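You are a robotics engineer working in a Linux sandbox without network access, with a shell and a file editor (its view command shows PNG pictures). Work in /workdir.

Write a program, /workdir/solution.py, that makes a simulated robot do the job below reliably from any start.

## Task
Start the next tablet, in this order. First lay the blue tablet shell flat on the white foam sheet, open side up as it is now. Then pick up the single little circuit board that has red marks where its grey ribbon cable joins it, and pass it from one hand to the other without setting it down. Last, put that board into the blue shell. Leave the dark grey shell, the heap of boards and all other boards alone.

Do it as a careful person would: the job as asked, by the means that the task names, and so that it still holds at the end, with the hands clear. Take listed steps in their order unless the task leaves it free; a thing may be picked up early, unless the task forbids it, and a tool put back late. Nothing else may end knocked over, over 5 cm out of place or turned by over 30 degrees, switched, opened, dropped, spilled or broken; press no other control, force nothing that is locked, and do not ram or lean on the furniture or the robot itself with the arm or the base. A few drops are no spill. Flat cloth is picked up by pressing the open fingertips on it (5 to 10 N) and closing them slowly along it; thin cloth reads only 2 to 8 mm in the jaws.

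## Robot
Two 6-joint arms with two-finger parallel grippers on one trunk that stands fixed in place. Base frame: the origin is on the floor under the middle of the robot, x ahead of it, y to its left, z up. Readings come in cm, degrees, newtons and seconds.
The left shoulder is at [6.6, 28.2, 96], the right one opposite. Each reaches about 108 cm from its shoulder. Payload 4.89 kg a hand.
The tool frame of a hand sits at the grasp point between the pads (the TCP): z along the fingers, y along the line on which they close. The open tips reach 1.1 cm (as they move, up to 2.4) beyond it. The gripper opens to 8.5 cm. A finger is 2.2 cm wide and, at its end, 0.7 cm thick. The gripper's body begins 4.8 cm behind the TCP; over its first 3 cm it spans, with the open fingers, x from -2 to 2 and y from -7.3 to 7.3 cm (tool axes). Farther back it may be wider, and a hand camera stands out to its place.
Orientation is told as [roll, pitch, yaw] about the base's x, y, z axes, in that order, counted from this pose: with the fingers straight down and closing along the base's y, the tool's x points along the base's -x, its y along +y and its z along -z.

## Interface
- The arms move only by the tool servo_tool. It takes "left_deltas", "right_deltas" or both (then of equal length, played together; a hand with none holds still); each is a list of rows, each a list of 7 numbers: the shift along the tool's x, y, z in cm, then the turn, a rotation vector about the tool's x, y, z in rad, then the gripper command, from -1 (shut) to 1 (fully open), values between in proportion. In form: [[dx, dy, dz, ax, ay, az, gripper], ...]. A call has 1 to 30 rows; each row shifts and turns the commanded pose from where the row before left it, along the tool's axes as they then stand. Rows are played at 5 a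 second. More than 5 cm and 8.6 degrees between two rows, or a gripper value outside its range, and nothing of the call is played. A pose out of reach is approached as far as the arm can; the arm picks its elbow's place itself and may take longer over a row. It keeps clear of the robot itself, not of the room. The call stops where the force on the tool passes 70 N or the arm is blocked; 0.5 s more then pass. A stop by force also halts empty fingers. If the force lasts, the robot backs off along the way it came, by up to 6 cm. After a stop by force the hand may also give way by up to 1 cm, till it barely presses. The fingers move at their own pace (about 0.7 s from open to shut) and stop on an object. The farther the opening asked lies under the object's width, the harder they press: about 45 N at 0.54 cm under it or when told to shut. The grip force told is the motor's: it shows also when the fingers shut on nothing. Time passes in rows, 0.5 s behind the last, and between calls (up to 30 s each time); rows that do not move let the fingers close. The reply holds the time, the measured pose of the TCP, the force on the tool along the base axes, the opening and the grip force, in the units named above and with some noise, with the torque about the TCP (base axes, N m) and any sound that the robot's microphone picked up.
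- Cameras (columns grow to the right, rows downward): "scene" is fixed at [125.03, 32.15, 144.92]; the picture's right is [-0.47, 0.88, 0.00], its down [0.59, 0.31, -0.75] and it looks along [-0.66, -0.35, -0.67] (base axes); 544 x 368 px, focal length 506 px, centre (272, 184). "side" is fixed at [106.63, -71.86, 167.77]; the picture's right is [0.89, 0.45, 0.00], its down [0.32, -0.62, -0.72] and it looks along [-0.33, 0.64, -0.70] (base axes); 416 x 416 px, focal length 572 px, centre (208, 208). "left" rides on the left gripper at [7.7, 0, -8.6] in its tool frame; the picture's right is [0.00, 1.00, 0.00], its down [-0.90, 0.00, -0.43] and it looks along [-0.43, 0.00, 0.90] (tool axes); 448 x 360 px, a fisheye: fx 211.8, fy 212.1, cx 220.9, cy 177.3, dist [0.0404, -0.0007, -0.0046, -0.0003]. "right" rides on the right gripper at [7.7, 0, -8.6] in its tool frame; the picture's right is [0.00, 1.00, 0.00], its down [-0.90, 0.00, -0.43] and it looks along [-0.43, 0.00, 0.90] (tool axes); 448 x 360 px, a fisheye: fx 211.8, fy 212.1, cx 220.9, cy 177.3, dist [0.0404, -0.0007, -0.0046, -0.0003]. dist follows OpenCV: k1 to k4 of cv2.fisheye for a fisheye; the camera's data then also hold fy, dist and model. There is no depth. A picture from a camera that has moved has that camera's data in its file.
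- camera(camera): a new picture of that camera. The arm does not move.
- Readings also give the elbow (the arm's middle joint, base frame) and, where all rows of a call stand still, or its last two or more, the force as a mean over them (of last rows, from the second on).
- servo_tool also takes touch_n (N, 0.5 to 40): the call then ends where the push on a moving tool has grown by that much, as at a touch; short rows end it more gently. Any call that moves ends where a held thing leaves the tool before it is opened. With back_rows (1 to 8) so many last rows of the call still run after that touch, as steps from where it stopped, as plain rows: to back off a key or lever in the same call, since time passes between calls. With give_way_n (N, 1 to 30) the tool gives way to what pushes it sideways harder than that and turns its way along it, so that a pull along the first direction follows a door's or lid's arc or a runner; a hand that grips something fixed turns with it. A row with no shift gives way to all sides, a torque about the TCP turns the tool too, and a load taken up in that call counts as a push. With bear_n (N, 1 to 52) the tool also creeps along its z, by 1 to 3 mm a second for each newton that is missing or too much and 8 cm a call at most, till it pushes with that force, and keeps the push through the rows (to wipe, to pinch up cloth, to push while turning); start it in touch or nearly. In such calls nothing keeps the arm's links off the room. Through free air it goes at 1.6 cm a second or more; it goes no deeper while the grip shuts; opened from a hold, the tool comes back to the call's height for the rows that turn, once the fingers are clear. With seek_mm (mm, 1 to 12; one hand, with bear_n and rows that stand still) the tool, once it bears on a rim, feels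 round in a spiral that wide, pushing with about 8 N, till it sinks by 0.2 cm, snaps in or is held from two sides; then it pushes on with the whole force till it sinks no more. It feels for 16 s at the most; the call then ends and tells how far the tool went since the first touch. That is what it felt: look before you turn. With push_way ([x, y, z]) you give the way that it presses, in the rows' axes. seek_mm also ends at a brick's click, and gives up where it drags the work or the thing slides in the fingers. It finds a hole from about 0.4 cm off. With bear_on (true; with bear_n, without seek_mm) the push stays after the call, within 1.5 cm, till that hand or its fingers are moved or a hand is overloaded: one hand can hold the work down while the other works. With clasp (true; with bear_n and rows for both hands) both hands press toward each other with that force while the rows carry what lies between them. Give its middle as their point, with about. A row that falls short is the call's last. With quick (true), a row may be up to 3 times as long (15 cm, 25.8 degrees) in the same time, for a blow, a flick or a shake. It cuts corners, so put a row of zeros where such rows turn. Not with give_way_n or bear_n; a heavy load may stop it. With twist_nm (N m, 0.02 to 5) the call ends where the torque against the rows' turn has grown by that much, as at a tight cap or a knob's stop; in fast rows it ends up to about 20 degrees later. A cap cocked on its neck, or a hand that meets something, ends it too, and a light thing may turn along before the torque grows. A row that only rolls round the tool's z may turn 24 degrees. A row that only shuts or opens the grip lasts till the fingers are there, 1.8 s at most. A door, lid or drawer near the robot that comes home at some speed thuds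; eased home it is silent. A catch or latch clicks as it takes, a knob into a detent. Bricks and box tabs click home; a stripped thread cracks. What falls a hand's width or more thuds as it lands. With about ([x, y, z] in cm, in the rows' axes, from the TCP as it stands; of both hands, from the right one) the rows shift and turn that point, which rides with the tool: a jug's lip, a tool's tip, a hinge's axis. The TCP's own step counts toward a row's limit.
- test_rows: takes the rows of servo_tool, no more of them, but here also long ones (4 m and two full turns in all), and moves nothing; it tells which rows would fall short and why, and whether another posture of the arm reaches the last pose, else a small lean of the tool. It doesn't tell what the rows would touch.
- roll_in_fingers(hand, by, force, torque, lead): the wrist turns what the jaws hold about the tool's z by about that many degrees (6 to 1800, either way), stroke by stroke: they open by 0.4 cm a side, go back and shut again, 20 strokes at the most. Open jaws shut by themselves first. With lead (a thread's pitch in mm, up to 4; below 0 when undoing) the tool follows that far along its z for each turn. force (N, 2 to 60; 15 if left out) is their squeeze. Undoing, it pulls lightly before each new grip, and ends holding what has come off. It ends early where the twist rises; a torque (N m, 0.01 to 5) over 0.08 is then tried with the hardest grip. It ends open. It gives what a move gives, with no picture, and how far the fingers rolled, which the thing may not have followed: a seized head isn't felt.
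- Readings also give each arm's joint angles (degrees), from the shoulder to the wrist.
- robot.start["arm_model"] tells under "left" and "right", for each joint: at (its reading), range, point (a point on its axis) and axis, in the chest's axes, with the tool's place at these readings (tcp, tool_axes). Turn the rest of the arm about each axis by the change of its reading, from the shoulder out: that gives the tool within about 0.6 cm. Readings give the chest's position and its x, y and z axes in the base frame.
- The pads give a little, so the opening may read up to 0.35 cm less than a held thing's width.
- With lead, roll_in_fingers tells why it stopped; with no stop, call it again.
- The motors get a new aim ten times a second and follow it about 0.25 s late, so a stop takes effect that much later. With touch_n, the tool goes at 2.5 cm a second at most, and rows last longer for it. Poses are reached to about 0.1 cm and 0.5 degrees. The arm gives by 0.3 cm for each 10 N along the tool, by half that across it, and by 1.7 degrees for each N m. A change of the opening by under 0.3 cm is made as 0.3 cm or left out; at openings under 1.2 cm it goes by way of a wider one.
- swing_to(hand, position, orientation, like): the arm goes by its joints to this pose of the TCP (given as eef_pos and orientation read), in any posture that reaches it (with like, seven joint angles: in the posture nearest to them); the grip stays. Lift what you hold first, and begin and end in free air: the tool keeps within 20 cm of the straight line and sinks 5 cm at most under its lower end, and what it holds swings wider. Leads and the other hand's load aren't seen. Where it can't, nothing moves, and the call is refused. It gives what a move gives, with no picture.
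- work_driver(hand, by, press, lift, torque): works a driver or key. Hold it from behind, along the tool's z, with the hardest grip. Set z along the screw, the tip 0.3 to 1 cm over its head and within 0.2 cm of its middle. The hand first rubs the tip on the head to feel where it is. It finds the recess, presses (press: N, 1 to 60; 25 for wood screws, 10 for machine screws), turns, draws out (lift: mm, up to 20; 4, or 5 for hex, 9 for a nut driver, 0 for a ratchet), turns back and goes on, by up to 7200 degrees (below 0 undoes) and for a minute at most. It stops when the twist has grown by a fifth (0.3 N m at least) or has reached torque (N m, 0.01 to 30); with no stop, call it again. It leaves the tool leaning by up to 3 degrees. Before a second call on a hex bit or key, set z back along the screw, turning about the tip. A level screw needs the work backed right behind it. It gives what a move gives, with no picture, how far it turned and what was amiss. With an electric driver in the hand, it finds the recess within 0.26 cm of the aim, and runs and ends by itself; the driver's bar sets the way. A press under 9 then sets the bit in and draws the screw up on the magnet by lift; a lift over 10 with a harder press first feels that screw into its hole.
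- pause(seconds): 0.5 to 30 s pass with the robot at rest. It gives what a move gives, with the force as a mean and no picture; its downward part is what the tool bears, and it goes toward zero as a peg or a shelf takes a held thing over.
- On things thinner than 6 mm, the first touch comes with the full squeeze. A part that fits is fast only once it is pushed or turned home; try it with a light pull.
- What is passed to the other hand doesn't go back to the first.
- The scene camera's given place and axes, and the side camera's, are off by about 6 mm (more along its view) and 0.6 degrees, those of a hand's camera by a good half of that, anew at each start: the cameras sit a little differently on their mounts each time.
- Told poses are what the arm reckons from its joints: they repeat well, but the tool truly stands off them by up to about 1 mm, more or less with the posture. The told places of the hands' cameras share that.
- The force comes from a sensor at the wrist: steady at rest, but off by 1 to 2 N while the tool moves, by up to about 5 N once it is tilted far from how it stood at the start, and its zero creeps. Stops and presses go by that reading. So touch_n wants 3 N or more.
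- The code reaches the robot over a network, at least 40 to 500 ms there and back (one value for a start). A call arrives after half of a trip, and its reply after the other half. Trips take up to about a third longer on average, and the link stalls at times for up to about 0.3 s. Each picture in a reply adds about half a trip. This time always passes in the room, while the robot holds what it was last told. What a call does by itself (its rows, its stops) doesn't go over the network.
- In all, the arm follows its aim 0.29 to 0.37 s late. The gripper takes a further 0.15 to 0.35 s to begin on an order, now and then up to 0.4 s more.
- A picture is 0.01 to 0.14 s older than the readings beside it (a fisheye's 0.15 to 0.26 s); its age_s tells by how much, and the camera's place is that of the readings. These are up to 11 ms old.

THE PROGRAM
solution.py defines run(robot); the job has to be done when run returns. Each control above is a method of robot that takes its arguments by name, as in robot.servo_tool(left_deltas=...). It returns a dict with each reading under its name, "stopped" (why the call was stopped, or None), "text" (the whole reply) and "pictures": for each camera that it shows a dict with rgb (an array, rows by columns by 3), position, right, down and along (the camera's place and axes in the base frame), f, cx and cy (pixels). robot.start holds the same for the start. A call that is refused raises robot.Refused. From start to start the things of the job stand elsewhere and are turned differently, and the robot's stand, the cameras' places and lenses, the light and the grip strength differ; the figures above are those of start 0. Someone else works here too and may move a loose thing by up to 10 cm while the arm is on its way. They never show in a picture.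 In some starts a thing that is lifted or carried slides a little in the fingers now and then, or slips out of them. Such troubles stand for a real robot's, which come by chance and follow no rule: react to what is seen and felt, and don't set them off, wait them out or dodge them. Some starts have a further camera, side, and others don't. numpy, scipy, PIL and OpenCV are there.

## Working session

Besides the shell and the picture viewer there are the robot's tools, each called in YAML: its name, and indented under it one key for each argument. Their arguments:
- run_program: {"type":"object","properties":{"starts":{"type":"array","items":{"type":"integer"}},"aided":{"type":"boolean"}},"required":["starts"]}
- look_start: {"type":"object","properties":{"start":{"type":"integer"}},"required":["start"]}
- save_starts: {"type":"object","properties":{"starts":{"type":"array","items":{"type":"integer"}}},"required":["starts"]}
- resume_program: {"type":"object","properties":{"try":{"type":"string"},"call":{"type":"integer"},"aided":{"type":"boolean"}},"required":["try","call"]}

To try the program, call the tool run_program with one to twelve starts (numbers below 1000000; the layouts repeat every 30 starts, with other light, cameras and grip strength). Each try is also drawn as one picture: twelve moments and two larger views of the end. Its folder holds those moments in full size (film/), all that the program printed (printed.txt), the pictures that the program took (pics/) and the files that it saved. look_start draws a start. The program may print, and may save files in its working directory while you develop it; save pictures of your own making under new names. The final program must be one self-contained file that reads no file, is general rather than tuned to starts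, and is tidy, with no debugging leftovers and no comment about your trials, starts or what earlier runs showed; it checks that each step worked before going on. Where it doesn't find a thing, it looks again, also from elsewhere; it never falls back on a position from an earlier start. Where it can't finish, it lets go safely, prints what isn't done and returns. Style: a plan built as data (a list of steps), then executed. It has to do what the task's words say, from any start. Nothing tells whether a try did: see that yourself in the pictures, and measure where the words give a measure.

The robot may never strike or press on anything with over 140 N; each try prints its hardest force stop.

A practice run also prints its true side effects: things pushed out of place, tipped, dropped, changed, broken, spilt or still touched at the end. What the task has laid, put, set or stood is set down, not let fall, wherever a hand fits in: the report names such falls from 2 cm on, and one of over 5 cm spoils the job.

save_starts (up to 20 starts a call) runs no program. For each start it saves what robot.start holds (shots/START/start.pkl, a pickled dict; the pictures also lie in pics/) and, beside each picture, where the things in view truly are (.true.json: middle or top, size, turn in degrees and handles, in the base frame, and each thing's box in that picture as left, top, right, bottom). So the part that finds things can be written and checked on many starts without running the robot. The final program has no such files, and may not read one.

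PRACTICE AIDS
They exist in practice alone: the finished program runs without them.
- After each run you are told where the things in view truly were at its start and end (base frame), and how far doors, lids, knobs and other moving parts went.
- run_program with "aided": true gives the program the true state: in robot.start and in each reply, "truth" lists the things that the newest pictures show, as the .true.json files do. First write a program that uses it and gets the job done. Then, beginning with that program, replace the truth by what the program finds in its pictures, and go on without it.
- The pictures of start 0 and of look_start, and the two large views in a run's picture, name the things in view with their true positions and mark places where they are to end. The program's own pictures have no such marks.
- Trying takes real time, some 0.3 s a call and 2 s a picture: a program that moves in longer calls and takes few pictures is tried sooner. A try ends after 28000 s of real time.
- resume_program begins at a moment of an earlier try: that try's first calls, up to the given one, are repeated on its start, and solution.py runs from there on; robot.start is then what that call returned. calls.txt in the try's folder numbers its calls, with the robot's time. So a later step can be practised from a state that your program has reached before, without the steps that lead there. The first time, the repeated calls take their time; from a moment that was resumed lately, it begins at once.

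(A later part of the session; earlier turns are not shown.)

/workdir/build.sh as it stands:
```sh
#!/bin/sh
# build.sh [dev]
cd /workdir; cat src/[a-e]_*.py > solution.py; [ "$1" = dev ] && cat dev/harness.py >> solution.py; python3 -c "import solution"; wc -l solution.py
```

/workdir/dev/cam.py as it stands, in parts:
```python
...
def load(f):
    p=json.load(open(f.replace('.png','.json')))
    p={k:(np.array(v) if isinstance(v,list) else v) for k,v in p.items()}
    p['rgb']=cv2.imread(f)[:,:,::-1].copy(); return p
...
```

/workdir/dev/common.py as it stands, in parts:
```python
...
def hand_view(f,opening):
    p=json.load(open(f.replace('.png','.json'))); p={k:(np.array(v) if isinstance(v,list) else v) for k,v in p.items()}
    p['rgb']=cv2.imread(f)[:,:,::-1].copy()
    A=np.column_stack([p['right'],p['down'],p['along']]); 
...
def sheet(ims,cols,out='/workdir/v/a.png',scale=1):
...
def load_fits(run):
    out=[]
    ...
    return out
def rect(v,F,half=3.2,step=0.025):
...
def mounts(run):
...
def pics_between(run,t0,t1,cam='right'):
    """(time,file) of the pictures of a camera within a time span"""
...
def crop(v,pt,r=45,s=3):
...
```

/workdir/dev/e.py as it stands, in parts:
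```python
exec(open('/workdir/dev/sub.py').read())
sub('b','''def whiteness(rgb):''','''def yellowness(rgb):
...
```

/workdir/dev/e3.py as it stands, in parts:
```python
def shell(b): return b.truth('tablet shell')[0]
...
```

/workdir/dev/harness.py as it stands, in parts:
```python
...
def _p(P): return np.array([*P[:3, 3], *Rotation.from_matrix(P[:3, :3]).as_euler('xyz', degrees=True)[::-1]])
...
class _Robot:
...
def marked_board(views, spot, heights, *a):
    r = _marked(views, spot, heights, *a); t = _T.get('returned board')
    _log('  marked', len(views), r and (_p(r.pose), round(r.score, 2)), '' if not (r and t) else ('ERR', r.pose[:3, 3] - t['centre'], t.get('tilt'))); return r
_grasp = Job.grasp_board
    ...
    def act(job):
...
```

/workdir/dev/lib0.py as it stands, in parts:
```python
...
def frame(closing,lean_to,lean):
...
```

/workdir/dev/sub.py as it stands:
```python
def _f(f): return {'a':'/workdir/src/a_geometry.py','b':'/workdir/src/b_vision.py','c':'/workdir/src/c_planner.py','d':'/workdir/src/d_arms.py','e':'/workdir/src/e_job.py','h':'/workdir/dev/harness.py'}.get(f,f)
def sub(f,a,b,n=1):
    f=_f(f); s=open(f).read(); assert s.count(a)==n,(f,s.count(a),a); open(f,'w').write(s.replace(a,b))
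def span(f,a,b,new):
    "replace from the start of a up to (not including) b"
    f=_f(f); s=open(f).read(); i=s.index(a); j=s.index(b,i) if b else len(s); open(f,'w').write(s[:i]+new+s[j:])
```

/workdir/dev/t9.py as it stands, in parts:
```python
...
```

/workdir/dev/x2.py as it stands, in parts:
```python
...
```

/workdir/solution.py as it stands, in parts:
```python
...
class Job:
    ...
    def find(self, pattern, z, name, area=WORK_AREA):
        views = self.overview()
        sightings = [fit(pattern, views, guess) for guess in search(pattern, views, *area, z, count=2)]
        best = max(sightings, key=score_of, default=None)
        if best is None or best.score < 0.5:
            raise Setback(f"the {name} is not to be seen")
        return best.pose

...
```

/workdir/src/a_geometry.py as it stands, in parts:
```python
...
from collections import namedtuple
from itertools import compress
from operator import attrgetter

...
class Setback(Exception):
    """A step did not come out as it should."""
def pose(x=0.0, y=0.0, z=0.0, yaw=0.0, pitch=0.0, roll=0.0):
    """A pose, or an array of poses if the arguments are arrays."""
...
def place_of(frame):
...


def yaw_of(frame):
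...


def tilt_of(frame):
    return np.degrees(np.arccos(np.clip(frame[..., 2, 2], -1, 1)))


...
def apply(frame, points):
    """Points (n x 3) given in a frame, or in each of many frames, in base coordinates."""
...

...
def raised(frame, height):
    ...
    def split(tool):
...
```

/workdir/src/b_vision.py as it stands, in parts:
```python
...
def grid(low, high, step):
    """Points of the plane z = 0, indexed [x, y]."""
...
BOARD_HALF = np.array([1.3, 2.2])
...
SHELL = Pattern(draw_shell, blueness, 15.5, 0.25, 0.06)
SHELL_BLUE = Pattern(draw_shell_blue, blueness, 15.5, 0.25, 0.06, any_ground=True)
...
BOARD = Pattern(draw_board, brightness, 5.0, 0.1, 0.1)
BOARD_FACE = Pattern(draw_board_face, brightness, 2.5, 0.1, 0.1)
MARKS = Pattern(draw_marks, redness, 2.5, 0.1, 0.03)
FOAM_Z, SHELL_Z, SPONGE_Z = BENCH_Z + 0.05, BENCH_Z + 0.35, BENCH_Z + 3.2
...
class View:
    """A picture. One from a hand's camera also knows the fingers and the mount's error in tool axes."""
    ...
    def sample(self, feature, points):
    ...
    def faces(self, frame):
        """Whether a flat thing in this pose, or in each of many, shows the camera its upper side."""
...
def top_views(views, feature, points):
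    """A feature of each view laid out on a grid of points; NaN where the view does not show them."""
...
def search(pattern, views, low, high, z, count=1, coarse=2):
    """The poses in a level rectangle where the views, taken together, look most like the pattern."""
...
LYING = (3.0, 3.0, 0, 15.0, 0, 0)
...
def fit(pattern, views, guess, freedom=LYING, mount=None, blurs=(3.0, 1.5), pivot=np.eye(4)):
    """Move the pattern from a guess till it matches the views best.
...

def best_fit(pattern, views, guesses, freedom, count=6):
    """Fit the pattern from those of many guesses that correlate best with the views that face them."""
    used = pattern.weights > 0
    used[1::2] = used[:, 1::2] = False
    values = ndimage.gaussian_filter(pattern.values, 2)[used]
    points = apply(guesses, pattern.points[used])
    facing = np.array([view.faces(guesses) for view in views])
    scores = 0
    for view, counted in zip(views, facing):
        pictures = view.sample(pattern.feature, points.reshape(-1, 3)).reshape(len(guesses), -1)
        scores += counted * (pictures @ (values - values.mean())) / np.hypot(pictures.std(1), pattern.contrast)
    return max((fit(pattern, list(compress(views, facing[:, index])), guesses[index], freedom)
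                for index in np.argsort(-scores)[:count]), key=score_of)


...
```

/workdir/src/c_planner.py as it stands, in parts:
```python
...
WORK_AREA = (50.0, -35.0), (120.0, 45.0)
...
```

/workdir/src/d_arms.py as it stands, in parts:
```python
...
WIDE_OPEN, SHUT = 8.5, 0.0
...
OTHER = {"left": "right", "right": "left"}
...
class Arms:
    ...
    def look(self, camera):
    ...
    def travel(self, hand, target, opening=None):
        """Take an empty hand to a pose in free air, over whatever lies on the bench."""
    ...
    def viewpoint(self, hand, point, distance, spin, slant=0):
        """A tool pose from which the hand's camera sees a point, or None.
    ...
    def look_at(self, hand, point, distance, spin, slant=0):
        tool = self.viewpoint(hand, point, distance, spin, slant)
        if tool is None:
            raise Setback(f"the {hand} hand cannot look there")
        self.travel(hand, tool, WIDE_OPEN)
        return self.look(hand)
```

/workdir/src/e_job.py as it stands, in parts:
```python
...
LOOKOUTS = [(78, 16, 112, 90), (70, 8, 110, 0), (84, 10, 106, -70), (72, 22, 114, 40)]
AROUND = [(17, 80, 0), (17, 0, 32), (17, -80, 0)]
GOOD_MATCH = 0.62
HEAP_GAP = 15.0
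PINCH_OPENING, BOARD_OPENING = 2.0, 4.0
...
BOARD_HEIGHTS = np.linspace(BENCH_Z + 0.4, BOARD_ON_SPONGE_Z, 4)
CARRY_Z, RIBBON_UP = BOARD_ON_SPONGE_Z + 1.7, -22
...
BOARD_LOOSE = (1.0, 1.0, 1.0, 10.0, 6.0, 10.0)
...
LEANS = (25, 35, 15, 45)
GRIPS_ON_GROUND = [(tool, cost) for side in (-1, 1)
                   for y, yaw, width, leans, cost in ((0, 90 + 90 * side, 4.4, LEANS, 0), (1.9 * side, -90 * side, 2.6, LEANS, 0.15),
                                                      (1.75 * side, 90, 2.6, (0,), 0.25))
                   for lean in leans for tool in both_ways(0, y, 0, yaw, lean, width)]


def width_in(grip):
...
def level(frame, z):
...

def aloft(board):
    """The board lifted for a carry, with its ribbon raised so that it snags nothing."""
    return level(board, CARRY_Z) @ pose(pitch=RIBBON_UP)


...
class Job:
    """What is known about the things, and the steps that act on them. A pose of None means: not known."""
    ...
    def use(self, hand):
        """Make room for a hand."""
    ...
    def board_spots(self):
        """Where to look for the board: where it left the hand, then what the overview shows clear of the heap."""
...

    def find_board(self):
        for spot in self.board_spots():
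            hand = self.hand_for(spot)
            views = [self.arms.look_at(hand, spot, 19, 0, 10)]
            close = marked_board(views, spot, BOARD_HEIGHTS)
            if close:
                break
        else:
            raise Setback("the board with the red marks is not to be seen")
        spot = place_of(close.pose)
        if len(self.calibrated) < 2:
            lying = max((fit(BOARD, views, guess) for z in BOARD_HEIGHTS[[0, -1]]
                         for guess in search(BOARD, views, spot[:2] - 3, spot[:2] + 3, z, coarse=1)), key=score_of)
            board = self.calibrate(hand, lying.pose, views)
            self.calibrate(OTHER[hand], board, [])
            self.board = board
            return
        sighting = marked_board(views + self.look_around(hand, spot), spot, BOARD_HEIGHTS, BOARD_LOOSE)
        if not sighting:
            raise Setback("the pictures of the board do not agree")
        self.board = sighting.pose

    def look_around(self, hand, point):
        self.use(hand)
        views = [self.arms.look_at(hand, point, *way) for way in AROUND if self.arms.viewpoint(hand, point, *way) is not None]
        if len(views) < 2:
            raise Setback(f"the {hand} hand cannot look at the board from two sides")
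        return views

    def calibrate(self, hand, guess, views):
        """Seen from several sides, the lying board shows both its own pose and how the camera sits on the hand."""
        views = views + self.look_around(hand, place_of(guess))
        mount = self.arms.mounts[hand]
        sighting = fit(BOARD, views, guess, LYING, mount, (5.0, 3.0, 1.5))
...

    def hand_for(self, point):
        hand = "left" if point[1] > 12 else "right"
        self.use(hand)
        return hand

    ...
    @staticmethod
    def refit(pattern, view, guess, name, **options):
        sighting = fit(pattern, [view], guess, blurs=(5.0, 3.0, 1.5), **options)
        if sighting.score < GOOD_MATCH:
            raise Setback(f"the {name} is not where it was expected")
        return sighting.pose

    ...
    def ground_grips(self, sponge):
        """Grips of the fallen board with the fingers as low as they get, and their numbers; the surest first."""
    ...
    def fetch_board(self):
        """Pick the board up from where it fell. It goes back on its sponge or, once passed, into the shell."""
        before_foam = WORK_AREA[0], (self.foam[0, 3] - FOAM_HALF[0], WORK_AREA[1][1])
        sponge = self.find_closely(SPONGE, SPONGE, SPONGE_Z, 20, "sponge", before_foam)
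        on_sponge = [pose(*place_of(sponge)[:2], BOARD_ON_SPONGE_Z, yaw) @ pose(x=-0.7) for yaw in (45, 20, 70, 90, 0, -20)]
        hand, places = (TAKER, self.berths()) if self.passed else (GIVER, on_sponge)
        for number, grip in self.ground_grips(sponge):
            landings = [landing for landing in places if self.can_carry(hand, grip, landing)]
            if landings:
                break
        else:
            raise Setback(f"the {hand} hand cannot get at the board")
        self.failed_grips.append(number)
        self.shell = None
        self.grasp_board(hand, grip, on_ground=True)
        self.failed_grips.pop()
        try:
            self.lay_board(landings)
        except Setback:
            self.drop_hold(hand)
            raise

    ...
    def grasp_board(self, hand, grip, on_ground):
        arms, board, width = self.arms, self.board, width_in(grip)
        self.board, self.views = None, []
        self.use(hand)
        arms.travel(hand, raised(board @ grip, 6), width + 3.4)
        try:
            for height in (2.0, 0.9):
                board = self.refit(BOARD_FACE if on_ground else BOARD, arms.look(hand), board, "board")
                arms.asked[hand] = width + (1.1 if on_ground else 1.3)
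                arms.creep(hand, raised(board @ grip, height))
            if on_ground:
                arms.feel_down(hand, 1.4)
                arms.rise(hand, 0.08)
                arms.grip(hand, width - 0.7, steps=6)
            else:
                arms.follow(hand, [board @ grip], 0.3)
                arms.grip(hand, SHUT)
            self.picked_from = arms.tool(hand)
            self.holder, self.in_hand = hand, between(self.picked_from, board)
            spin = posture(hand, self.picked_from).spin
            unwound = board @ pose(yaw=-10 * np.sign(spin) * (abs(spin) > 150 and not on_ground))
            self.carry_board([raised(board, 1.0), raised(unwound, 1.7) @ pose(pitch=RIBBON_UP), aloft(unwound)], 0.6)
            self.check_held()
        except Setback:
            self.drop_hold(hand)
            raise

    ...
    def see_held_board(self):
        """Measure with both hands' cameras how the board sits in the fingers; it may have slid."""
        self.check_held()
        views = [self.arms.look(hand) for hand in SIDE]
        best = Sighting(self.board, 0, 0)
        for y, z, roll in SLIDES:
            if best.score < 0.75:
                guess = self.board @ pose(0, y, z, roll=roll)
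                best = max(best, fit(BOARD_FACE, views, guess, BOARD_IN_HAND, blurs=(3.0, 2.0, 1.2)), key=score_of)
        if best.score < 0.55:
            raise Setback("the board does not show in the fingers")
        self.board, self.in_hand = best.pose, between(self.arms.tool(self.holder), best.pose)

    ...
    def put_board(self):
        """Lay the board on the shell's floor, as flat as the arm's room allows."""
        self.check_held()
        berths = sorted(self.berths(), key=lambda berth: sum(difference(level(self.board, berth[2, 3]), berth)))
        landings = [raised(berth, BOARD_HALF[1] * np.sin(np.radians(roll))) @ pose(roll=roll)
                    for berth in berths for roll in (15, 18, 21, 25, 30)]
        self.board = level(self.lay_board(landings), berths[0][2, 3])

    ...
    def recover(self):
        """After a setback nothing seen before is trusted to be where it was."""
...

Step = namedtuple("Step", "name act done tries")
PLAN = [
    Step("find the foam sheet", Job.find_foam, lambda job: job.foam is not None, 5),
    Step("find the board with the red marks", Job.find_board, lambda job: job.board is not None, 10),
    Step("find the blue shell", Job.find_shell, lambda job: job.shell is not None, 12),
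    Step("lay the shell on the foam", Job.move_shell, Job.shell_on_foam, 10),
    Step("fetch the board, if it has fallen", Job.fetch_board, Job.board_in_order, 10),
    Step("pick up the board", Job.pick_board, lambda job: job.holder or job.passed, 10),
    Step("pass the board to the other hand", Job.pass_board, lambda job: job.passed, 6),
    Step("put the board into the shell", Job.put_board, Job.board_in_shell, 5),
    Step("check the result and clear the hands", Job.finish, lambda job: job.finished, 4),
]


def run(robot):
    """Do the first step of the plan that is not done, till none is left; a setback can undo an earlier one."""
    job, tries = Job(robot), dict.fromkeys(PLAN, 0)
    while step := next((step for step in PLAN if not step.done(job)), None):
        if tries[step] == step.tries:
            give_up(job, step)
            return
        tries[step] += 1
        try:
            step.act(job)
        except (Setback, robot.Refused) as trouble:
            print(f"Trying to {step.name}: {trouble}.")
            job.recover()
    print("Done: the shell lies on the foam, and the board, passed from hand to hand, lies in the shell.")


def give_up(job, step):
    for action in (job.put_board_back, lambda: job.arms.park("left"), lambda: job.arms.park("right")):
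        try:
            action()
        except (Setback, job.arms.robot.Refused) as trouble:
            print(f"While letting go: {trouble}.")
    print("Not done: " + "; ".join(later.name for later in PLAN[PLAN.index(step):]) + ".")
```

```bash
cd /workdir && cat > /tmp/ed.py <<'EOF'
exec(open('/workdir/dev/sub.py').read())
s=open('/workdir/src/b_vision.py').read()
i=s.index('\n\ndef best_fit(')
s=s[:i].rstrip('\n')+'''


def likeness(pattern, views, frames):
    """How well the pattern, in each of many poses, correlates with the views that face it."""
    used = pattern.weights > 0
    used[1::2] = used[:, 1::2] = False
    values = ndimage.gaussian_filter(pattern.values, 1.5)[used]
    values = (values - values.mean()) / values.std() / len(values)
    points = apply(frames, pattern.points[used]).reshape(-1, 3)
    pictures = [view.sample(pattern.feature, points).reshape(len(frames), -1) for view in views]
    return sum(view.faces(frames) * (picture @ values) / np.hypot(picture.std(1), pattern.contrast)
               for view, picture in zip(views, pictures))


ATTITUDES = pose(0, 0, 0, *np.meshgrid(np.arange(0, 360, 10), (-25, 0, 25), (-62, -45, -25, 0, 25, 45, 62)))
AROUND_MARKS = (ATTITUDES.reshape(-1, 1, 4, 4) @ pose(-0.65, (-0.4, 0, 0.4, 0.8))).reshape(-1, 4, 4)
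JOGS = pose(*(np.vstack([np.zeros(6), np.eye(6), -np.eye(6)]) * (0.12, 0.15, 0.2, 4, 6, 6)).T)


def marked_board(views, spot, heights, freedom=(1.0, 1.0, 0, 10.0, 10.0, 10.0)):
    """The board around the reddest place near a spot, however it leans; its marks count in the score."""
    guesses = []
    for z in heights:
        points = grid(spot[:2] - 7, spot[:2] + 7, 0.1) + [0, 0, z]
        red = np.maximum(top_views(views, redness, points).filled(0), 0).mean(0)
        guesses.extend(pose(*points.reshape(-1, 3)[np.argmax(ndimage.gaussian_filter(red ** 3, 12))]) @ AROUND_MARKS)

    def scores(frames):
        return likeness(BOARD_FACE, views, frames) + 0.5 * likeness(MARKS, views, frames)

    guesses = np.array(guesses)
    for count in (200, 100, 100, 50, 50, 20, 20, 20, 10, 3):
        jogged = guesses[np.argsort(-scores(guesses))[:count], None] @ JOGS
        guesses = jogged[np.arange(count), scores(jogged.reshape(-1, 4, 4)).reshape(count, -1).argmax(1)]
    sightings = []
    for guess in guesses:
        facing = [view for view in views if view.faces(guess)]
        board = fit(BOARD_FACE, facing, guess, freedom)
        marks = fit(MARKS, facing, board.pose, (0.1, 0.1, 0, 0, 0, 0), blurs=(1.5,))
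        sightings.append(board._replace(score=min(board.score, marks.score)))
    return max(sightings, key=score_of)
'''
open('/workdir/src/b_vision.py','w').write(s)
sub('a','from itertools import compress\n','')
EOF
python3 /tmp/ed.py; python3 dev/t9.py
```

```text
26 357.0 [-2. -4. 20.] [0.  0.2 0.1] yaw48 t56 0.76 0.9s
26 361.5 [ 0.  0. 18.] [ 0.1  0.2 -0.8] yaw47 t53 0.72 0.7s
26 365.4 [-8. -3. 15.] [ 1.   0.6 -1.4] yaw47 t54 0.74 0.7s
26 370.9 [-0.  0. 18.] [ 0.1  0.2 -0.7] yaw46 t54 0.76 0.8s
26 401.2 [ 6. -5. 18.] [15.3 -6.1 -1.6] yaw-63 t54 0.04 0.7s
26 403.5 [ 6. -8. 16.] [ 12.9 -14.6   1.7] yaw-112 t24 0.47 0.7s
26 406.2 [-1. -1. 21.] [0.  0.2 0.5] yaw46 t56 0.80 0.8s
26 410.8 [ 0.  0. 17.] [0.1 0.2 0. ] yaw46 t56 0.75 0.7s
26 416.0 [-8. -3. 14.] [ 2.1  1.7 -1.6] yaw-135 t56 0.49 0.7s
26 421.5 [ 0.  0. 17.] [ 0.   0.2 -0.8] yaw46 t53 0.77 0.7s
multi [0.1 0.2 0.2] yaw47 t56 0.73 [0.1 0.2 0.2] yaw47 t56 0.73
28 265.6 [-2. -3. 20.] [-0.2  0.2 -0.1] yaw85 t62 0.65 0.8s
28 291.0 [-4. -1. 17.] [ 0.7  1.7 -2.2] yaw-103 t63 0.43 0.7s
28 295.1 [16.  6. 10.] [20.1  8.4 -1.2] yaw121 t51 0.19 0.8s
28 298.6 [ 9.  8. 15.] [10.6  0.6 -0.3] yaw157 t50 0.36 0.8s
28 329.1 [-4. -2. 17.] [-0.1  0.3 -0.1] yaw86 t61 0.58 0.7s
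28 333.2 [16.  6. 10.] [20.3  8.5 -1.7] yaw119 t51 0.19 0.9s
28 337.1 [ 9. -7. 16.] [12.9 -4.   2.1] yaw12 t43 0.08 0.8s
28 363.9 [-4. -2. 17.] [ 0.3  0.4 -1.8] yaw86 t60 0.47 0.8s
28 367.9 [16.  6. 10.] [20.1  8.2 -1. ] yaw120 t51 0.12 0.8s
28 371.3 [ 9.  7. 15.] [10.6  0.2 -1.3] yaw157 t52 0.39 0.8s
```

```bash
cd /workdir && cat > dev/t10.py <<'EOF'
exec(open('/workdir/dev/common.py').read())
ims=[]
for s in (21,23,25,26,27,28):
    F=load_fits(f'017_start{s}')
    for i,f in enumerate(F):
        if f['name']=='BOARD_FACE' and len(f['views'])==1 and f['blurs'][0]==5:
            t=f['t']; print(s,f['now'],'%.2f'%f['score'],(f['res'][:3,3]-t['centre']).round(2),t.get('tilt'),(f['guess'][:3,3]-t['centre']).round(2))
            if f['score']<.72:
                v=f['views'][0]; ims+= [crop(v,place_of(f['guess']),70,2),cv2.resize(rect(v,f['guess']),(280,280))]
sheet(ims,4)
EOF
python3 dev/t10.py
```

```text
21 187.8 0.85 [-0.1   0.11  0.11] 3 [-0.03  0.08  0.11]
21 190.8 0.85 [-0.09  0.08  0.11] 3 [-0.1   0.11  0.11]
21 367.9 0.92 [-0.05  0.03  0.05] 3 [-0.02  0.04  0.05]
21 370.8 0.92 [-0.04  0.05  0.05] 3 [-0.05  0.03  0.05]
23 186.5 0.90 [0.14 0.12 0.04] 15 [0.09 0.18 0.03]
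23 189.6 0.91 [0.16 0.11 0.04] 15 [0.14 0.12 0.04]
23 330.9 0.91 [0.19 0.25 0.01] 0 [0.12 0.24 0.01]
23 333.8 0.84 [0.16 0.22 0.01] 0 [0.19 0.25 0.01]
23 404.5 0.95 [0.17 0.29 0.03] 0 [0.15 0.25 0.03]
23 407.3 0.93 [0.15 0.31 0.03] 0 [0.17 0.29 0.03]
23 533.4 0.92 [ 0.09  0.31 -0.02] 0 [ 0.1   0.25 -0.02]
23 536.5 0.91 [ 0.11  0.29 -0.02] 0 [ 0.09  0.31 -0.02]
25 166.9 0.93 [0.06 0.23 0.08] 14 [0.01 0.27 0.07]
25 169.9 0.94 [0.08 0.24 0.09] 14 [0.06 0.23 0.08]
25 321.6 0.91 [0.15 0.28 0.03] 0 [0.1  0.21 0.04]
25 324.3 0.89 [0.17 0.28 0.03] 0 [0.15 0.28 0.03]
25 458.5 0.87 [-0.05  0.24  0.12] 3 [0.02 0.23 0.11]
25 461.4 0.93 [-0.03  0.22  0.11] 3 [-0.05  0.24  0.12]
26 191.7 0.85 [0.02 0.17 0.17] 0 [0.04 0.15 0.17]
26 194.8 0.53 [0.06 0.22 0.17] 0 [0.02 0.17 0.17]
26 257.3 0.83 [0.01 0.12 0.16] 0 [0.06 0.17 0.16]
26 260.5 0.84 [-0.02  0.14  0.16] 0 [0.01 0.12 0.16]
26 635.8 0.92 [0.11 0.17 0.11] 55 [0.04 0.22 0.24]
26 639.0 0.94 [0.04 0.11 0.14] 55 [0.11 0.17 0.11]
26 784.9 0.86 [0.02 0.07 0.15] 6 [0.09 0.08 0.15]
26 788.1 0.90 [0.03 0.08 0.15] 6 [0.02 0.07 0.15]
27 193.1 0.90 [0.02 0.15 0.08] 9 [0.05 0.08 0.08]
27 196.0 0.91 [-0.    0.15  0.09] 9 [0.02 0.15 0.08]
27 336.5 0.53 [-0.04  0.22  0.15] 44 [0.07 0.23 0.09]
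27 393.0 0.70 [0.03 0.28 0.16] 44 [0.06 0.21 0.1 ]
27 396.0 0.68 [0.13 0.19 0.04] 44 [0.03 0.28 0.16]
27 536.4 0.90 [0.01 0.1  0.1 ] 11 [-0.01  0.1   0.09]
27 539.5 0.86 [-0.02  0.11  0.09] 11 [0.01 0.1  0.1 ]
```

View /workdir/v/a.png

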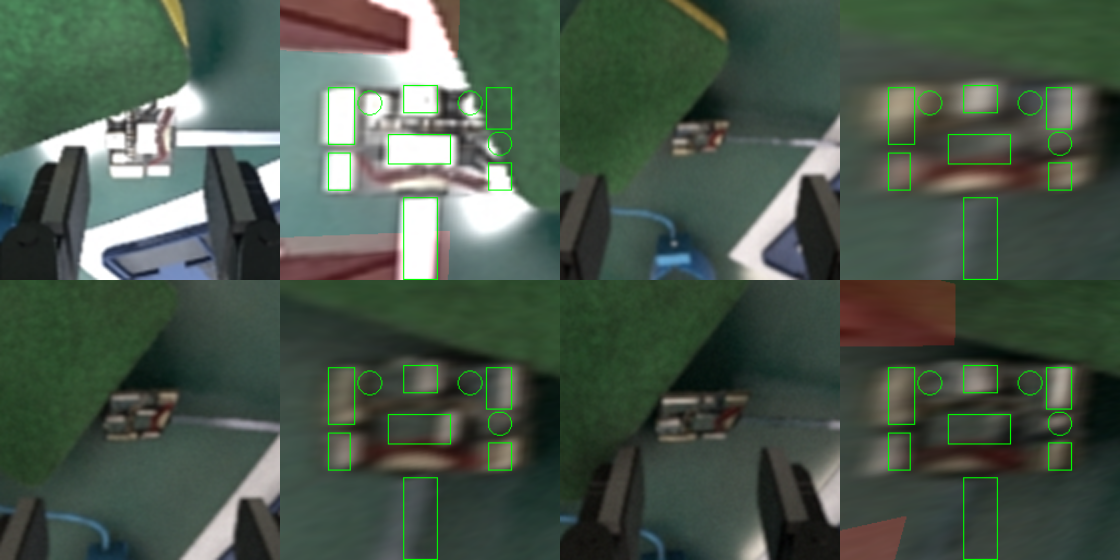

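```bash
cd /workdir && dev/lg 017_start26 170 | awk '$1>625 && $1<700' | cut -c1-170 | head -30; ls runs | tr '\n' ' '; cat > dev/t11.py <<'EOF'
import re,glob,collections,numpy as np,sys
S=collections.defaultdict(list)
for f in sorted(glob.glob('/workdir/runs/*/log.txt')):
    run=f.split('/')[-2]
    if run[:3]<sys.argv[1]: continue
    step=''
    for l in open(f):
        if '===' in l: step=l.split('===')[1].strip()[:14]
        m=re.search(r'fit (\w+) (\d) .*score ([-0-9.]+) seen ([0-9.]+)',l)
        if m: S[step,m[1],m[2]].append((float(m[3]),run[1:3]+'/'+run[9:]))
for k,v in sorted(S.items()):
    v.sort(); print(k,len(v),'med %.2f'%v[len(v)//2][0],' '.join('%.2f(%s)'%x for x in v[:6]))
EOF
python3 dev/t11.py 012
```

```text
 627.2 #295 right 2 [85.97 -16.51 87.04] [-0.2 -0.2 -57.3] F0.3 o 8.51 
 630.7 #296 right 13 [82.5 -8.2 90.55] [0.1 0.0 24.0] F0.2 o 8.51 
 630.7 fit SPONGE 1 [ 77.12 -11.15 79.2 89.35 0. 0. ] score 0.96 seen 1.00 ERR [ 0.12 0.05 1.6 89.35 0. ] 
 630.7 GRASP right True [31 17] w 2.6 bite 0.36 up [-0.05 0.82 0.57]
 635.8 #298 right 19 [82.97 -11.3 84.28] [0.1 0.0 136.6] F0.4 o 6.01 
 635.8 fit BOARD_FACE 1 [ 81.81 -10.13 78.11 47.02 2.83 55.51] score 0.92 seen 1.00 ERR [ 0.11 0.17 0.11 -0.98 0.56] 
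 639.0 #300 right 10 t8 [83.17 -11.28 80.24] [-0.4 0.0 137.1] F0.8 o 3.72 
 639.0 fit BOARD_FACE 1 [ 81.74 -10.19 78.14 47.09 2.73 55.51] score 0.94 seen 1.00 ERR [ 0.04 0.11 0.14 -0.91 0.56] 
 641.0 #302 right 4 t8 [82.99 -11.41 79.15] [-0.4 0.0 137.1] F0.6 o 3.72 
 643.8 #303 right 11 t4 [82.97 -11.38 78.31] [-0.3 0.0 137.2] F1.3 o 3.72 STOP10 force on the t board([81.7 -10.3 78.0] 48.0 54 [76.0 79.9])
 645.0 #304 right 2 [82.99 -11.4 78.42] [-0.4 0.0 137.1] F0.5 o 3.72 
 647.9 #305 right 9 [83.0 -11.4 78.42] [-0.2 0.0 137.1] F0.3 o 2.53 shell([101.9 -8.1 76.6] -89.0 0 [76.2 77.0]) board([81.8 -10.2 77.9] 49.0 53 [76.0 79.9])
 653.5 #306 right 24 [81.88 -11.13 82.62] [-37.9 50.0 108.9] F-0.5 o 2.53 shell([101.9 -8.1 76.5] -89.0 0 [76.2 76.9]) board([81.9 -10.2 81.1] 47.0 19 [80.4 81.7]) sponge
 655.8 #307 right 7 [76.69 -12.69 82.66] [-38.8 49.8 106.2] F-0.3 o 2.53 board([76.8 -11.8 81.1] 46.0 20 [80.5 81.8])
 658.2 #308 right 8 [77.13 -12.2 81.98] [-2.5 55.1 135.4] F-0.7 o 2.53 board([76.7 -11.7 80.3] 45.0 4 [80.0 80.6])
 660.9 #309 right 30 t4 [77.17 -12.15 81.09] [-2.8 55.3 135.1] F2.4 o 2.53 STOP9 touch board([76.8 -11.7 79.4] 45.0 4 [79.1 79.7])
 662.1 #310 right 2 [77.15 -12.13 81.17] [-2.7 55.3 135.2] F1.6 o 2.53 board([76.8 -11.7 79.5] 45.0 4 [79.2 79.8])
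 664.1 #311 right 4 [77.15 -12.13 81.16] [-2.7 55.3 135.2] F0.6 o 3.87 board([76.7 -11.7 79.4] 46.0 0 [79.2 79.5]) sponge([76.8 -11.1 77.6])
 665.8 #312 right 4 [77.11 -12.15 84.1] [-2.7 55.3 135.2] F-0.8 o 3.92 board([76.8 -11.8 79.4] 48.0 0 [79.2 79.5]) sponge([77.6 -11.0 77.6])
 665.8 === find the board with the red marks
 667.2 #313 right 3 [77.12 -12.15 86.98] [-2.7 55.3 135.2] F-0.7 o 3.92 
 671.9 #314 right 19 [81.18 -10.52 89.29] [0.1 0.0 22.7] F0.1 o 8.51 
 671.9 fit MARKS 1 [ 76.96 -11.63 79.5 47.62 5.31 -0.86] score 0.92 seen 1.00 ERR [ 0.16 0.17 0.1 -0.38 5.38] 
 671.9 marked 1 (array([ 76.94 -11.66 79.5  47.62 5.31 -0.86]) np.float64(0.95)) ('ERR' array([0.14 0.14 0.1 ]) 0)
 676.2 #316 right 13 [75.24 -4.17 87.88] [-0.1 0.1 103.2] F0.4 o 8.51 
 680.2 #318 right 14 [75.68 -12.19 85.31] [0.1 -0.2 23.1] F0.7 o 8.51 
 681.8 #320 right 2 [75.68 -12.19 87.03] [0.1 -0.2 23.1] F0.2 o 8.51 
 685.3 #321 right 13 [81.14 -18.05 88.01] [0.1 0.1 -56.7] F0.4 o 8.51 
 685.3 fit MARKS 4 [ 76.92 -11.64 79.58 48.03 3.7 0.48] score 0.89 seen 1.00 ERR [0.12 0.16 0.18 0.03 3.73] 
 685.3 marked 4 (array([ 76.91 -11.66 79.58 48.03 3.7  0.48]) np.float64(0.91)) ('ERR' array([0.11 0.14 0.18]) 0)
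003_start0 004_start0 005_start2 006_start2 007_start0 008_start0 009_start4 010_start1 011_start0 012_start1 012_start2 012_start3 012_start4 012_start5 012_start6 013_start10 013_start11 013_start12 013_start13 013_start14 013_start15 013_start16 013_start17 013_start18 013_start7 013_start8 013_start9 014_start10 015_start16 016_start19 016_start20 016_start21 016_start22 016_start23 016_start24 017_start21 017_start23 017_start25 017_start26 017_start27 017_start28 ('', 'BOARD', '1') 4 med 0.89 0.67(14/10) 0.84(14/10) 0.89(14/10) 0.91(14/10)
('', 'BOARD', '4') 1 med 0.95 0.95(14/10)
('check the resu', 'BOARD', '1') 23 med 0.93 0.92(12/6) 0.92(13/11) 0.92(13/13) 0.92(13/15) 0.92(17/25) 0.93(12/2)
('check the resu', 'FOAM_BORDER', '1') 23 med 0.91 0.81(16/19) 0.88(12/6) 0.88(13/12) 0.89(13/14) 0.89(13/7) 0.90(12/4)
('check the resu', 'SHELL', '1') 17 med 0.88 0.80(13/15) 0.83(13/7) 0.86(13/10) 0.87(12/3) 0.87(12/4) 0.87(13/12)
('check the resu', 'SHELL_BLUE', '1') 6 med 0.93 0.91(17/23) 0.92(17/25) 0.93(16/19) 0.93(16/20) 0.93(17/21) 0.94(17/27)
('fetch the boar', 'BOARD', '1') 9 med 0.79 0.56(16/20) 0.72(16/20) 0.77(16/20) 0.77(16/20) 0.79(16/20) 0.84(16/19)
('fetch the boar', 'BOARD_FACE', '1') 33 med 0.90 0.53(17/26) 0.53(17/27) 0.68(17/27) 0.70(17/27) 0.83(17/26) 0.84(17/23)
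('fetch the boar', 'SPONGE', '1') 22 med 0.96 0.96(16/19) 0.96(16/19) 0.96(16/20) 0.96(16/20) 0.96(16/20) 0.96(17/21)
('fetch the boar', 'SPONGE', '6') 5 med 0.70 0.64(16/19) 0.68(16/20) 0.70(16/19) 0.72(16/20) 0.74(16/20)
('find the blue ', 'FOAM_BORDER', '1') 55 med 0.93 0.75(13/11) 0.88(17/23) 0.89(12/6) 0.89(17/23) 0.89(17/23) 0.90(12/4)
('find the blue ', 'SHELL', '1') 24 med 0.94 0.91(13/11) 0.92(12/4) 0.92(13/12) 0.92(13/9) 0.93(12/5) 0.93(12/6)
('find the blue ', 'SHELL', '4') 9 med 0.84 0.76(13/12) 0.80(13/12) 0.81(12/1) 0.84(13/11) 0.84(13/12) 0.84(13/12)
('find the blue ', 'SHELL_BLUE', '1') 32 med 0.93 0.33(17/25) 0.90(16/24) 0.91(16/23) 0.91(16/24) 0.91(17/23) 0.91(17/23)
('find the board', 'BOARD', '1') 459 med 0.80 0.55(16/19) 0.55(16/20) 0.55(16/21) 0.55(16/24) 0.55(16/24) 0.55(16/24)
('find the board', 'BOARD', '2') 21 med 0.62 0.54(16/23) 0.55(16/23) 0.55(16/23) 0.56(16/23) 0.56(16/23) 0.56(16/23)
('find the board', 'BOARD', '3') 30 med 0.93 0.91(12/5) 0.91(12/6) 0.91(13/8) 0.91(13/9) 0.91(16/21) 0.91(17/21)
('find the board', 'BOARD', '4') 30 med 0.93 0.92(12/5) 0.92(12/6) 0.92(13/14) 0.92(13/8) 0.92(13/9) 0.92(16/21)
('find the board', 'MARKS', '1') 141 med 0.83 -0.53(17/26) -0.53(17/26) -0.49(17/26) -0.48(17/26) -0.30(17/28) -0.17(17/26)
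('find the board', 'MARKS', '4') 33 med 0.87 0.54(17/26) 0.67(17/26) 0.77(17/21) 0.78(17/27) 0.81(17/21) 0.81(17/27)
('find the foam ', 'FOAM', '4') 25 med 0.90 0.55(16/20) 0.80(12/6) 0.81(13/7) 0.83(13/12) 0.85(16/22) 0.86(12/2)
('lay the shell ', 'FOAM_BORDER', '1') 30 med 0.92 0.88(13/12) 0.89(12/6) 0.89(13/7) 0.90(12/4) 0.90(13/11) 0.90(13/15)
('lay the shell ', 'SHELL', '1') 109 med 0.91 0.40(13/11) 0.81(13/11) 0.81(13/9) 0.82(12/3) 0.82(13/15) 0.83(13/11)
('lay the shell ', 'SHELL_BLUE', '1') 66 med 0.93 0.84(16/24) 0.85(16/24) 0.85(17/27) 0.86(17/26) 0.87(16/20) 0.89(16/20)
('pass the board', 'BOARD_FACE', '2') 69 med 0.79 -0.05(13/15) 0.07(13/15) 0.24(13/15) 0.26(13/15) 0.26(13/15) 0.28(13/15)
('pick up the bo', 'BOARD', '1') 96 med 0.92 0.75(17/21) 0.85(17/21) 0.86(13/14) 0.86(16/23) 0.87(17/23) 0.87(17/23)
```

```bash
cd /workdir && cat > /tmp/ed.py <<'EOF'
exec(open('/workdir/dev/sub.py').read())
span('e','    def find_board(self):','    def hand_for(self, point):','''    def find_board(self):
        for spot in self.board_spots():
            hand = self.hand_for(spot)
            views = self.arms.look_from(hand, spot, FROM_ABOVE)
            rough = marked_board(views, spot, BOARD_HEIGHTS) if views else None
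            if rough and len(self.calibrated) < 2 and rough.score > GOOD_MATCH:
                spot = place_of(rough.pose)
                lying = max((fit(BOARD, views, guess) for z in BOARD_HEIGHTS[[0, -1]]
                             for guess in search(BOARD, views, spot[:2] - 3, spot[:2] + 3, z, coarse=1)), key=score_of)
                self.board = self.calibrate(OTHER[hand], self.calibrate(hand, lying.pose, views), [])
                return
            if rough and len(self.calibrated) == 2 and rough.score > POOR_MATCH:
                spot = place_of(rough.pose)
                exact = marked_board(views + self.arms.look_from(hand, spot, CIRCLE), spot, BOARD_HEIGHTS, BOARD_LOOSE)
                if exact.score > FAIR_MATCH:
                    self.board = exact.pose
                    return
        raise Setback("the board with the red marks is not to be seen")

    def calibrate(self, hand, guess, views):
        """Seen from several sides, the lying board shows both its own pose and how the camera sits on the hand."""
        self.use(hand)
        views = views + self.arms.look_from(hand, place_of(guess), AROUND)
        mount = self.arms.mounts[hand]
        sighting = fit(BOARD, views, guess, LYING, mount, (5.0, 3.0, 1.5))
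        if len(views) < 2 or sighting.score < GOOD_MATCH or np.linalg.norm(mount) > 1.5:
            mount[:] = 0
            raise Setback("the pictures of the board do not agree")
        self.calibrated.add(hand)
        self.views += views
        return sighting.pose

''')
sub('e','''AROUND = [(17, 80, 0), (17, 0, 32), (17, -80, 0)]
GOOD_MATCH = 0.62
''','''# Ways to look at a point: distance, spin and slant.
FROM_ABOVE = [(19, 0, 10)]
AROUND = [(17, 80, 0), (17, 0, 32), (17, -80, 0)]
CIRCLE = [(17, 110, 26), (17, 0, 32), (17, -110, 26)]
GOOD_MATCH, FAIR_MATCH, POOR_MATCH = 0.62, 0.55, 0.4
''')
sub('d','''        self.travel(hand, tool, WIDE_OPEN)
        return self.look(hand)
''','''        self.travel(hand, tool, WIDE_OPEN)
        return self.look(hand)

    def look_from(self, hand, point, ways):
        """Pictures of a point, taken in those of several ways that the arm can manage."""
        return [self.look_at(hand, point, *way) for way in ways if self.viewpoint(hand, point, *way) is not None]
''')
sub('e','''    def refit(pattern, view, guess, name, **options):
        sighting = fit(pattern, [view], guess, blurs=(5.0, 3.0, 1.5), **options)
        if sighting.score < GOOD_MATCH:''','''    def refit(pattern, view, guess, name, least=GOOD_MATCH, **options):
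        sighting = fit(pattern, [view], guess, blurs=(5.0, 3.0, 1.5), **options)
        if sighting.score < least:''')
sub('e','''                board = self.refit(BOARD_FACE if on_ground else BOARD, arms.look(hand), board, "board")
''','''                board = self.refit(pattern, arms.look(hand), board, "board", least)
''')
sub('e','''        self.board, self.views = None, []
        self.use(hand)
        arms.travel(hand, raised(board @ grip, 6), width + 3.4)''','''        pattern, least = (BOARD_FACE, POOR_MATCH) if on_ground else (BOARD, FAIR_MATCH)
        self.board, self.views = None, []
        self.use(hand)
        arms.travel(hand, raised(board @ grip, 6), width + 3.4)''')
sub('e','if best.score < 0.55:','if best.score < FAIR_MATCH:')
sub('a','''def tilt_of(frame):''','''def roll_of(frame):
    return np.degrees(np.arctan2(frame[..., 2, 1], frame[..., 2, 2]))


def tilt_of(frame):''')
sub('e','''def aloft(board):
    """The board lifted for a carry, with its ribbon raised so that it snags nothing."""
    return level(board, CARRY_Z) @ pose(pitch=RIBBON_UP)
''','''def rolled(board, roll):
    """The board with one end raised."""
    return raised(board, BOARD_HALF[1] * abs(np.sin(np.radians(roll)))) @ pose(roll=roll)


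def aloft(board):
    """The board lifted for a carry, with its ribbon raised so that it snags nothing."""
    return rolled(level(board, CARRY_Z) @ pose(pitch=RIBBON_UP), roll_of(board))
''')
sub('e','''        landings = [raised(berth, BOARD_HALF[1] * np.sin(np.radians(roll))) @ pose(roll=roll)
                    for berth in berths for roll in (15, 18, 21, 25, 30)]
''','''        landings = [rolled(berth, roll) for berth in berths for roll in (15, 18, 21, 25, 30)]
''')
sub('e','''        for number, grip in self.ground_grips(sponge):
''','''        places = [rolled(place, share * roll_of(self.board)) for share in (0, 0.4, 0.8) for place in places]
        for number, grip in self.ground_grips(sponge):
''')
sub('e','''                   for y, yaw, width, leans, cost in ((0, 90 + 90 * side, 4.4, LEANS, 0), (1.9 * side, -90 * side, 2.6, LEANS, 0.15),
                                                      (1.75 * side, 90, 2.6, (0,), 0.25))
''','''                   for y, yaw, width, leans, cost in ((0, 90 + 90 * side, 4.4, LEANS, 0),
                                                      (1.9 * side, -90 * side, 2.6, LEANS, 0.15),
                                                      (1.75 * side, 90, 2.6, (0,), 0.25),
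                                                      (1.0 * side, 90, 2.6, (0,), 0.25))
''')
span('e','Step = namedtuple(','def give_up(','''Step = namedtuple("Step", "name act done tries")
PLAN = [
    Step("find the foam sheet", Job.find_foam, lambda job: job.foam is not None, 5),
    Step("find the board with the red marks", Job.find_board, lambda job: job.board is not None, 6),
    Step("find the blue shell", Job.find_shell, lambda job: job.shell is not None, 6),
    Step("lay the shell on the foam", Job.move_shell, Job.shell_on_foam, 12),
    Step("fetch the board, if it has fallen", Job.fetch_board, Job.board_in_order, 10),
    Step("pick up the board", Job.pick_board, lambda job: job.holder or job.passed, 8),
    Step("pass the board to the other hand", Job.pass_board, lambda job: job.passed, 10),
    Step("put the board into the shell", Job.put_board, Job.board_in_shell, 5),
    Step("check the result and clear the hands", Job.finish, lambda job: job.finished, 4),
]
MAX_STEPS = 120


def run(robot):
    """Do the first step of the plan that is not done, till none is left; a setback can undo an earlier one."""
    job, setbacks = Job(robot), dict.fromkeys(PLAN, 0)
    for count in range(MAX_STEPS + 1):
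        step = next((step for step in PLAN if not step.done(job)), None)
        if step is None:
            print("Done: the shell lies on the foam, and the board, passed from hand to hand, lies in the shell.")
            return
        if setbacks[step] == step.tries or count == MAX_STEPS:
            give_up(job, step)
            return
        try:
            step.act(job)
            setbacks[step] = 0
        except (Setback, robot.Refused) as trouble:
            print(f"Trying to {step.name}: {trouble}.")
            setbacks[step] += 1
            job.recover()


''')
sub('h',"""r and (_p(r.pose), round(r.score, 2)), '' if not (r and t)""","""_p(r.pose), '%.2f' % r.score, '' if not t""")
EOF
python3 /tmp/ed.py && ./build.sh dev && dev/lg 017_start25 200 | grep -B8 -A3 "blue shell is not" | cut -c1-200; cat dev/sub.py
```

```text
1380 solution.py
 212.2 === find the blue shell
 216.5 #108 right 10 [49.98 -25.89 105.97] [-0.4 -0.3 -0.1] F-0.4 o 8.53 
 220.3 #109 left 15 [83.98 15.98 106.06] [-0.2 -0.2 69.8] F0.0 o 8.53 
 224.2 #111 left 15 [49.92 37.91 106.05] [0.1 0.3 0.1] F0.1 o 8.53 
 227.4 #112 right 13 [82.87 -4.6 105.99] [0.4 0.4 -67.9] F0.5 o 8.53 
 231.0 #114 right 13 [49.95 -26.04 106.04] [-0.1 0.1 -0.1] F0.2 o 8.53 
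 236.3 #117 left 19 [109.3 44.01 94.57] [-0.1 -40.1 1.2] F-0.6 o 8.53 
 236.3 fit SHELL_BLUE 1 [116.49 44.9 76.35 0.38 0. 0. ] score 0.33 seen 1.00 ERR [ 24.39 58.2 -0.15 -89.62 0. ] 
 236.3 !!! Setback('the blue shell is not where it was expected')
 236.3 === find the blue shell
 240.1 #119 left 14 [71.98 28.01 114.09] [-0.1 -0.1 -40.1] F0.2 o 8.53 
 242.8 #121 left 9 [50.04 38.05 105.95] [-0.1 0.2 -0.1] F0.0 o 8.53 
def _f(f): return {'a':'/workdir/src/a_geometry.py','b':'/workdir/src/b_vision.py','c':'/workdir/src/c_planner.py','d':'/workdir/src/d_arms.py','e':'/workdir/src/e_job.py','h':'/workdir/dev/harness.py'}.get(f,f)
def sub(f,a,b,n=1):
    f=_f(f); s=open(f).read(); assert s.count(a)==n,(f,s.count(a),a); open(f,'w').write(s.replace(a,b))
def span(f,a,b,new):
    "replace from the start of a up to (not including) b"
    f=_f(f); s=open(f).read(); i=s.index(a); j=s.index(b,i) if b else len(s); open(f,'w').write(s[:i]+new+s[j:])
```

```bash
cd /workdir && cat >> dev/common.py <<'EOF'
def fixed_view(f):
    p=json.load(open(f.replace('.png','.json'))); p={k:(np.array(v) if isinstance(v,list) else v) for k,v in p.items()}
    p['rgb']=cv2.imread(f)[:,:,::-1].copy(); return View(p)
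EOF
cat > dev/t12.py <<'EOF'
exec(open('/workdir/dev/common.py').read())
run='017_start25'
V=[hand_view(f,8.5) for c in ('left','right') for t,f in pics_between(run,219,230,c)]+[fixed_view(f) for c in ('scene','side') for t,f in pics_between(run,219,233,c)]
print(len(V))
for g in search(SHELL,V,*WORK_AREA,SHELL_Z,count=4):
    s=fit(SHELL,V,g); b=fit(SHELL_BLUE,V,g); print(place_of(s.pose),'%.0f'%yaw_of(s.pose),'%.2f %.2f'%(s.score,s.seen),'%.2f'%b.score,['%.2f'%fit(SHELL,[v],s.pose).score for v in V])
sheet([v.rgb.astype(np.uint8)[:,:,::-1] for v in V],2,scale=.8)
EOF
python3 dev/t12.py
```

```text
4
[ 92.07 -13.42  76.35] 90 0.77 1.00 0.79 ['0.92', '0.92', '0.89', '0.87']
[121.28  47.15  76.35] 81 0.71 0.43 0.59 ['0.64', '0.00', '0.00', '0.00']
[ 75.84 -17.42  76.35] -58 0.30 1.00 0.36 ['0.00', '0.34', '0.31', '0.35']
[105.66  40.02  76.35] -34 0.22 0.86 0.28 ['0.22', '0.00', '0.00', '0.00']
```

View /workdir/v/a.png

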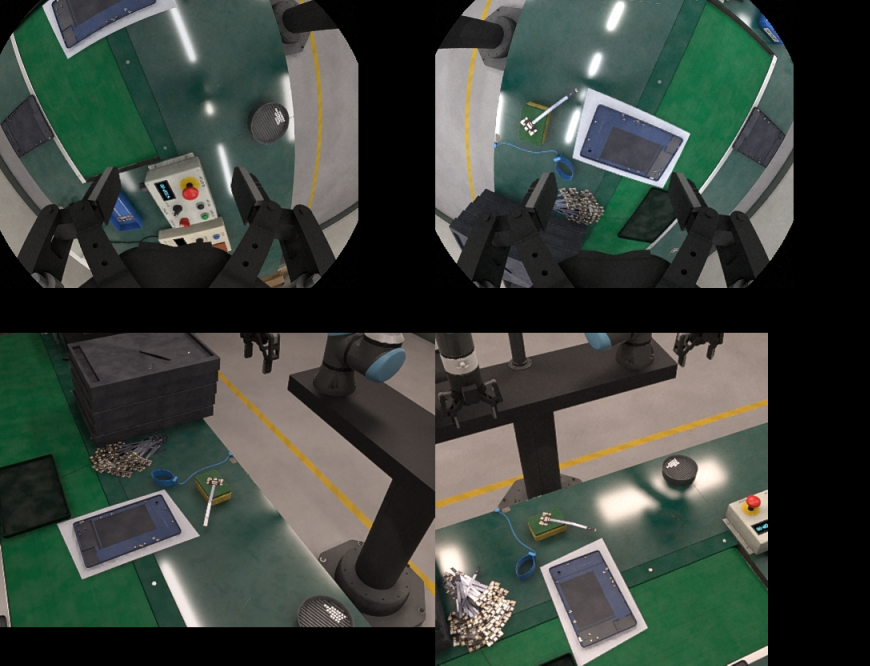

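```bash
cd /workdir && cat > /tmp/ed.py <<'EOF'
exec(open('/workdir/dev/sub.py').read())
sub('e','''        sightings = [fit(pattern, views, guess) for guess in search(pattern, views, *area, z, count=2)]
        best = max(sightings, key=score_of, default=None)
        if best is None or best.score < 0.5:
''','''        sightings = [fit(pattern, views, guess) for guess in search(pattern, views, *area, z, count=2)]
        best = max(sightings, key=lambda sighting: sighting.score * sighting.seen, default=None)
        if best is None or best.score * best.seen < POOR_MATCH:
''')
EOF
python3 /tmp/ed.py && ./build.sh dev && cat dev/x2.py >> solution.py
```

```text
1380 solution.py
```

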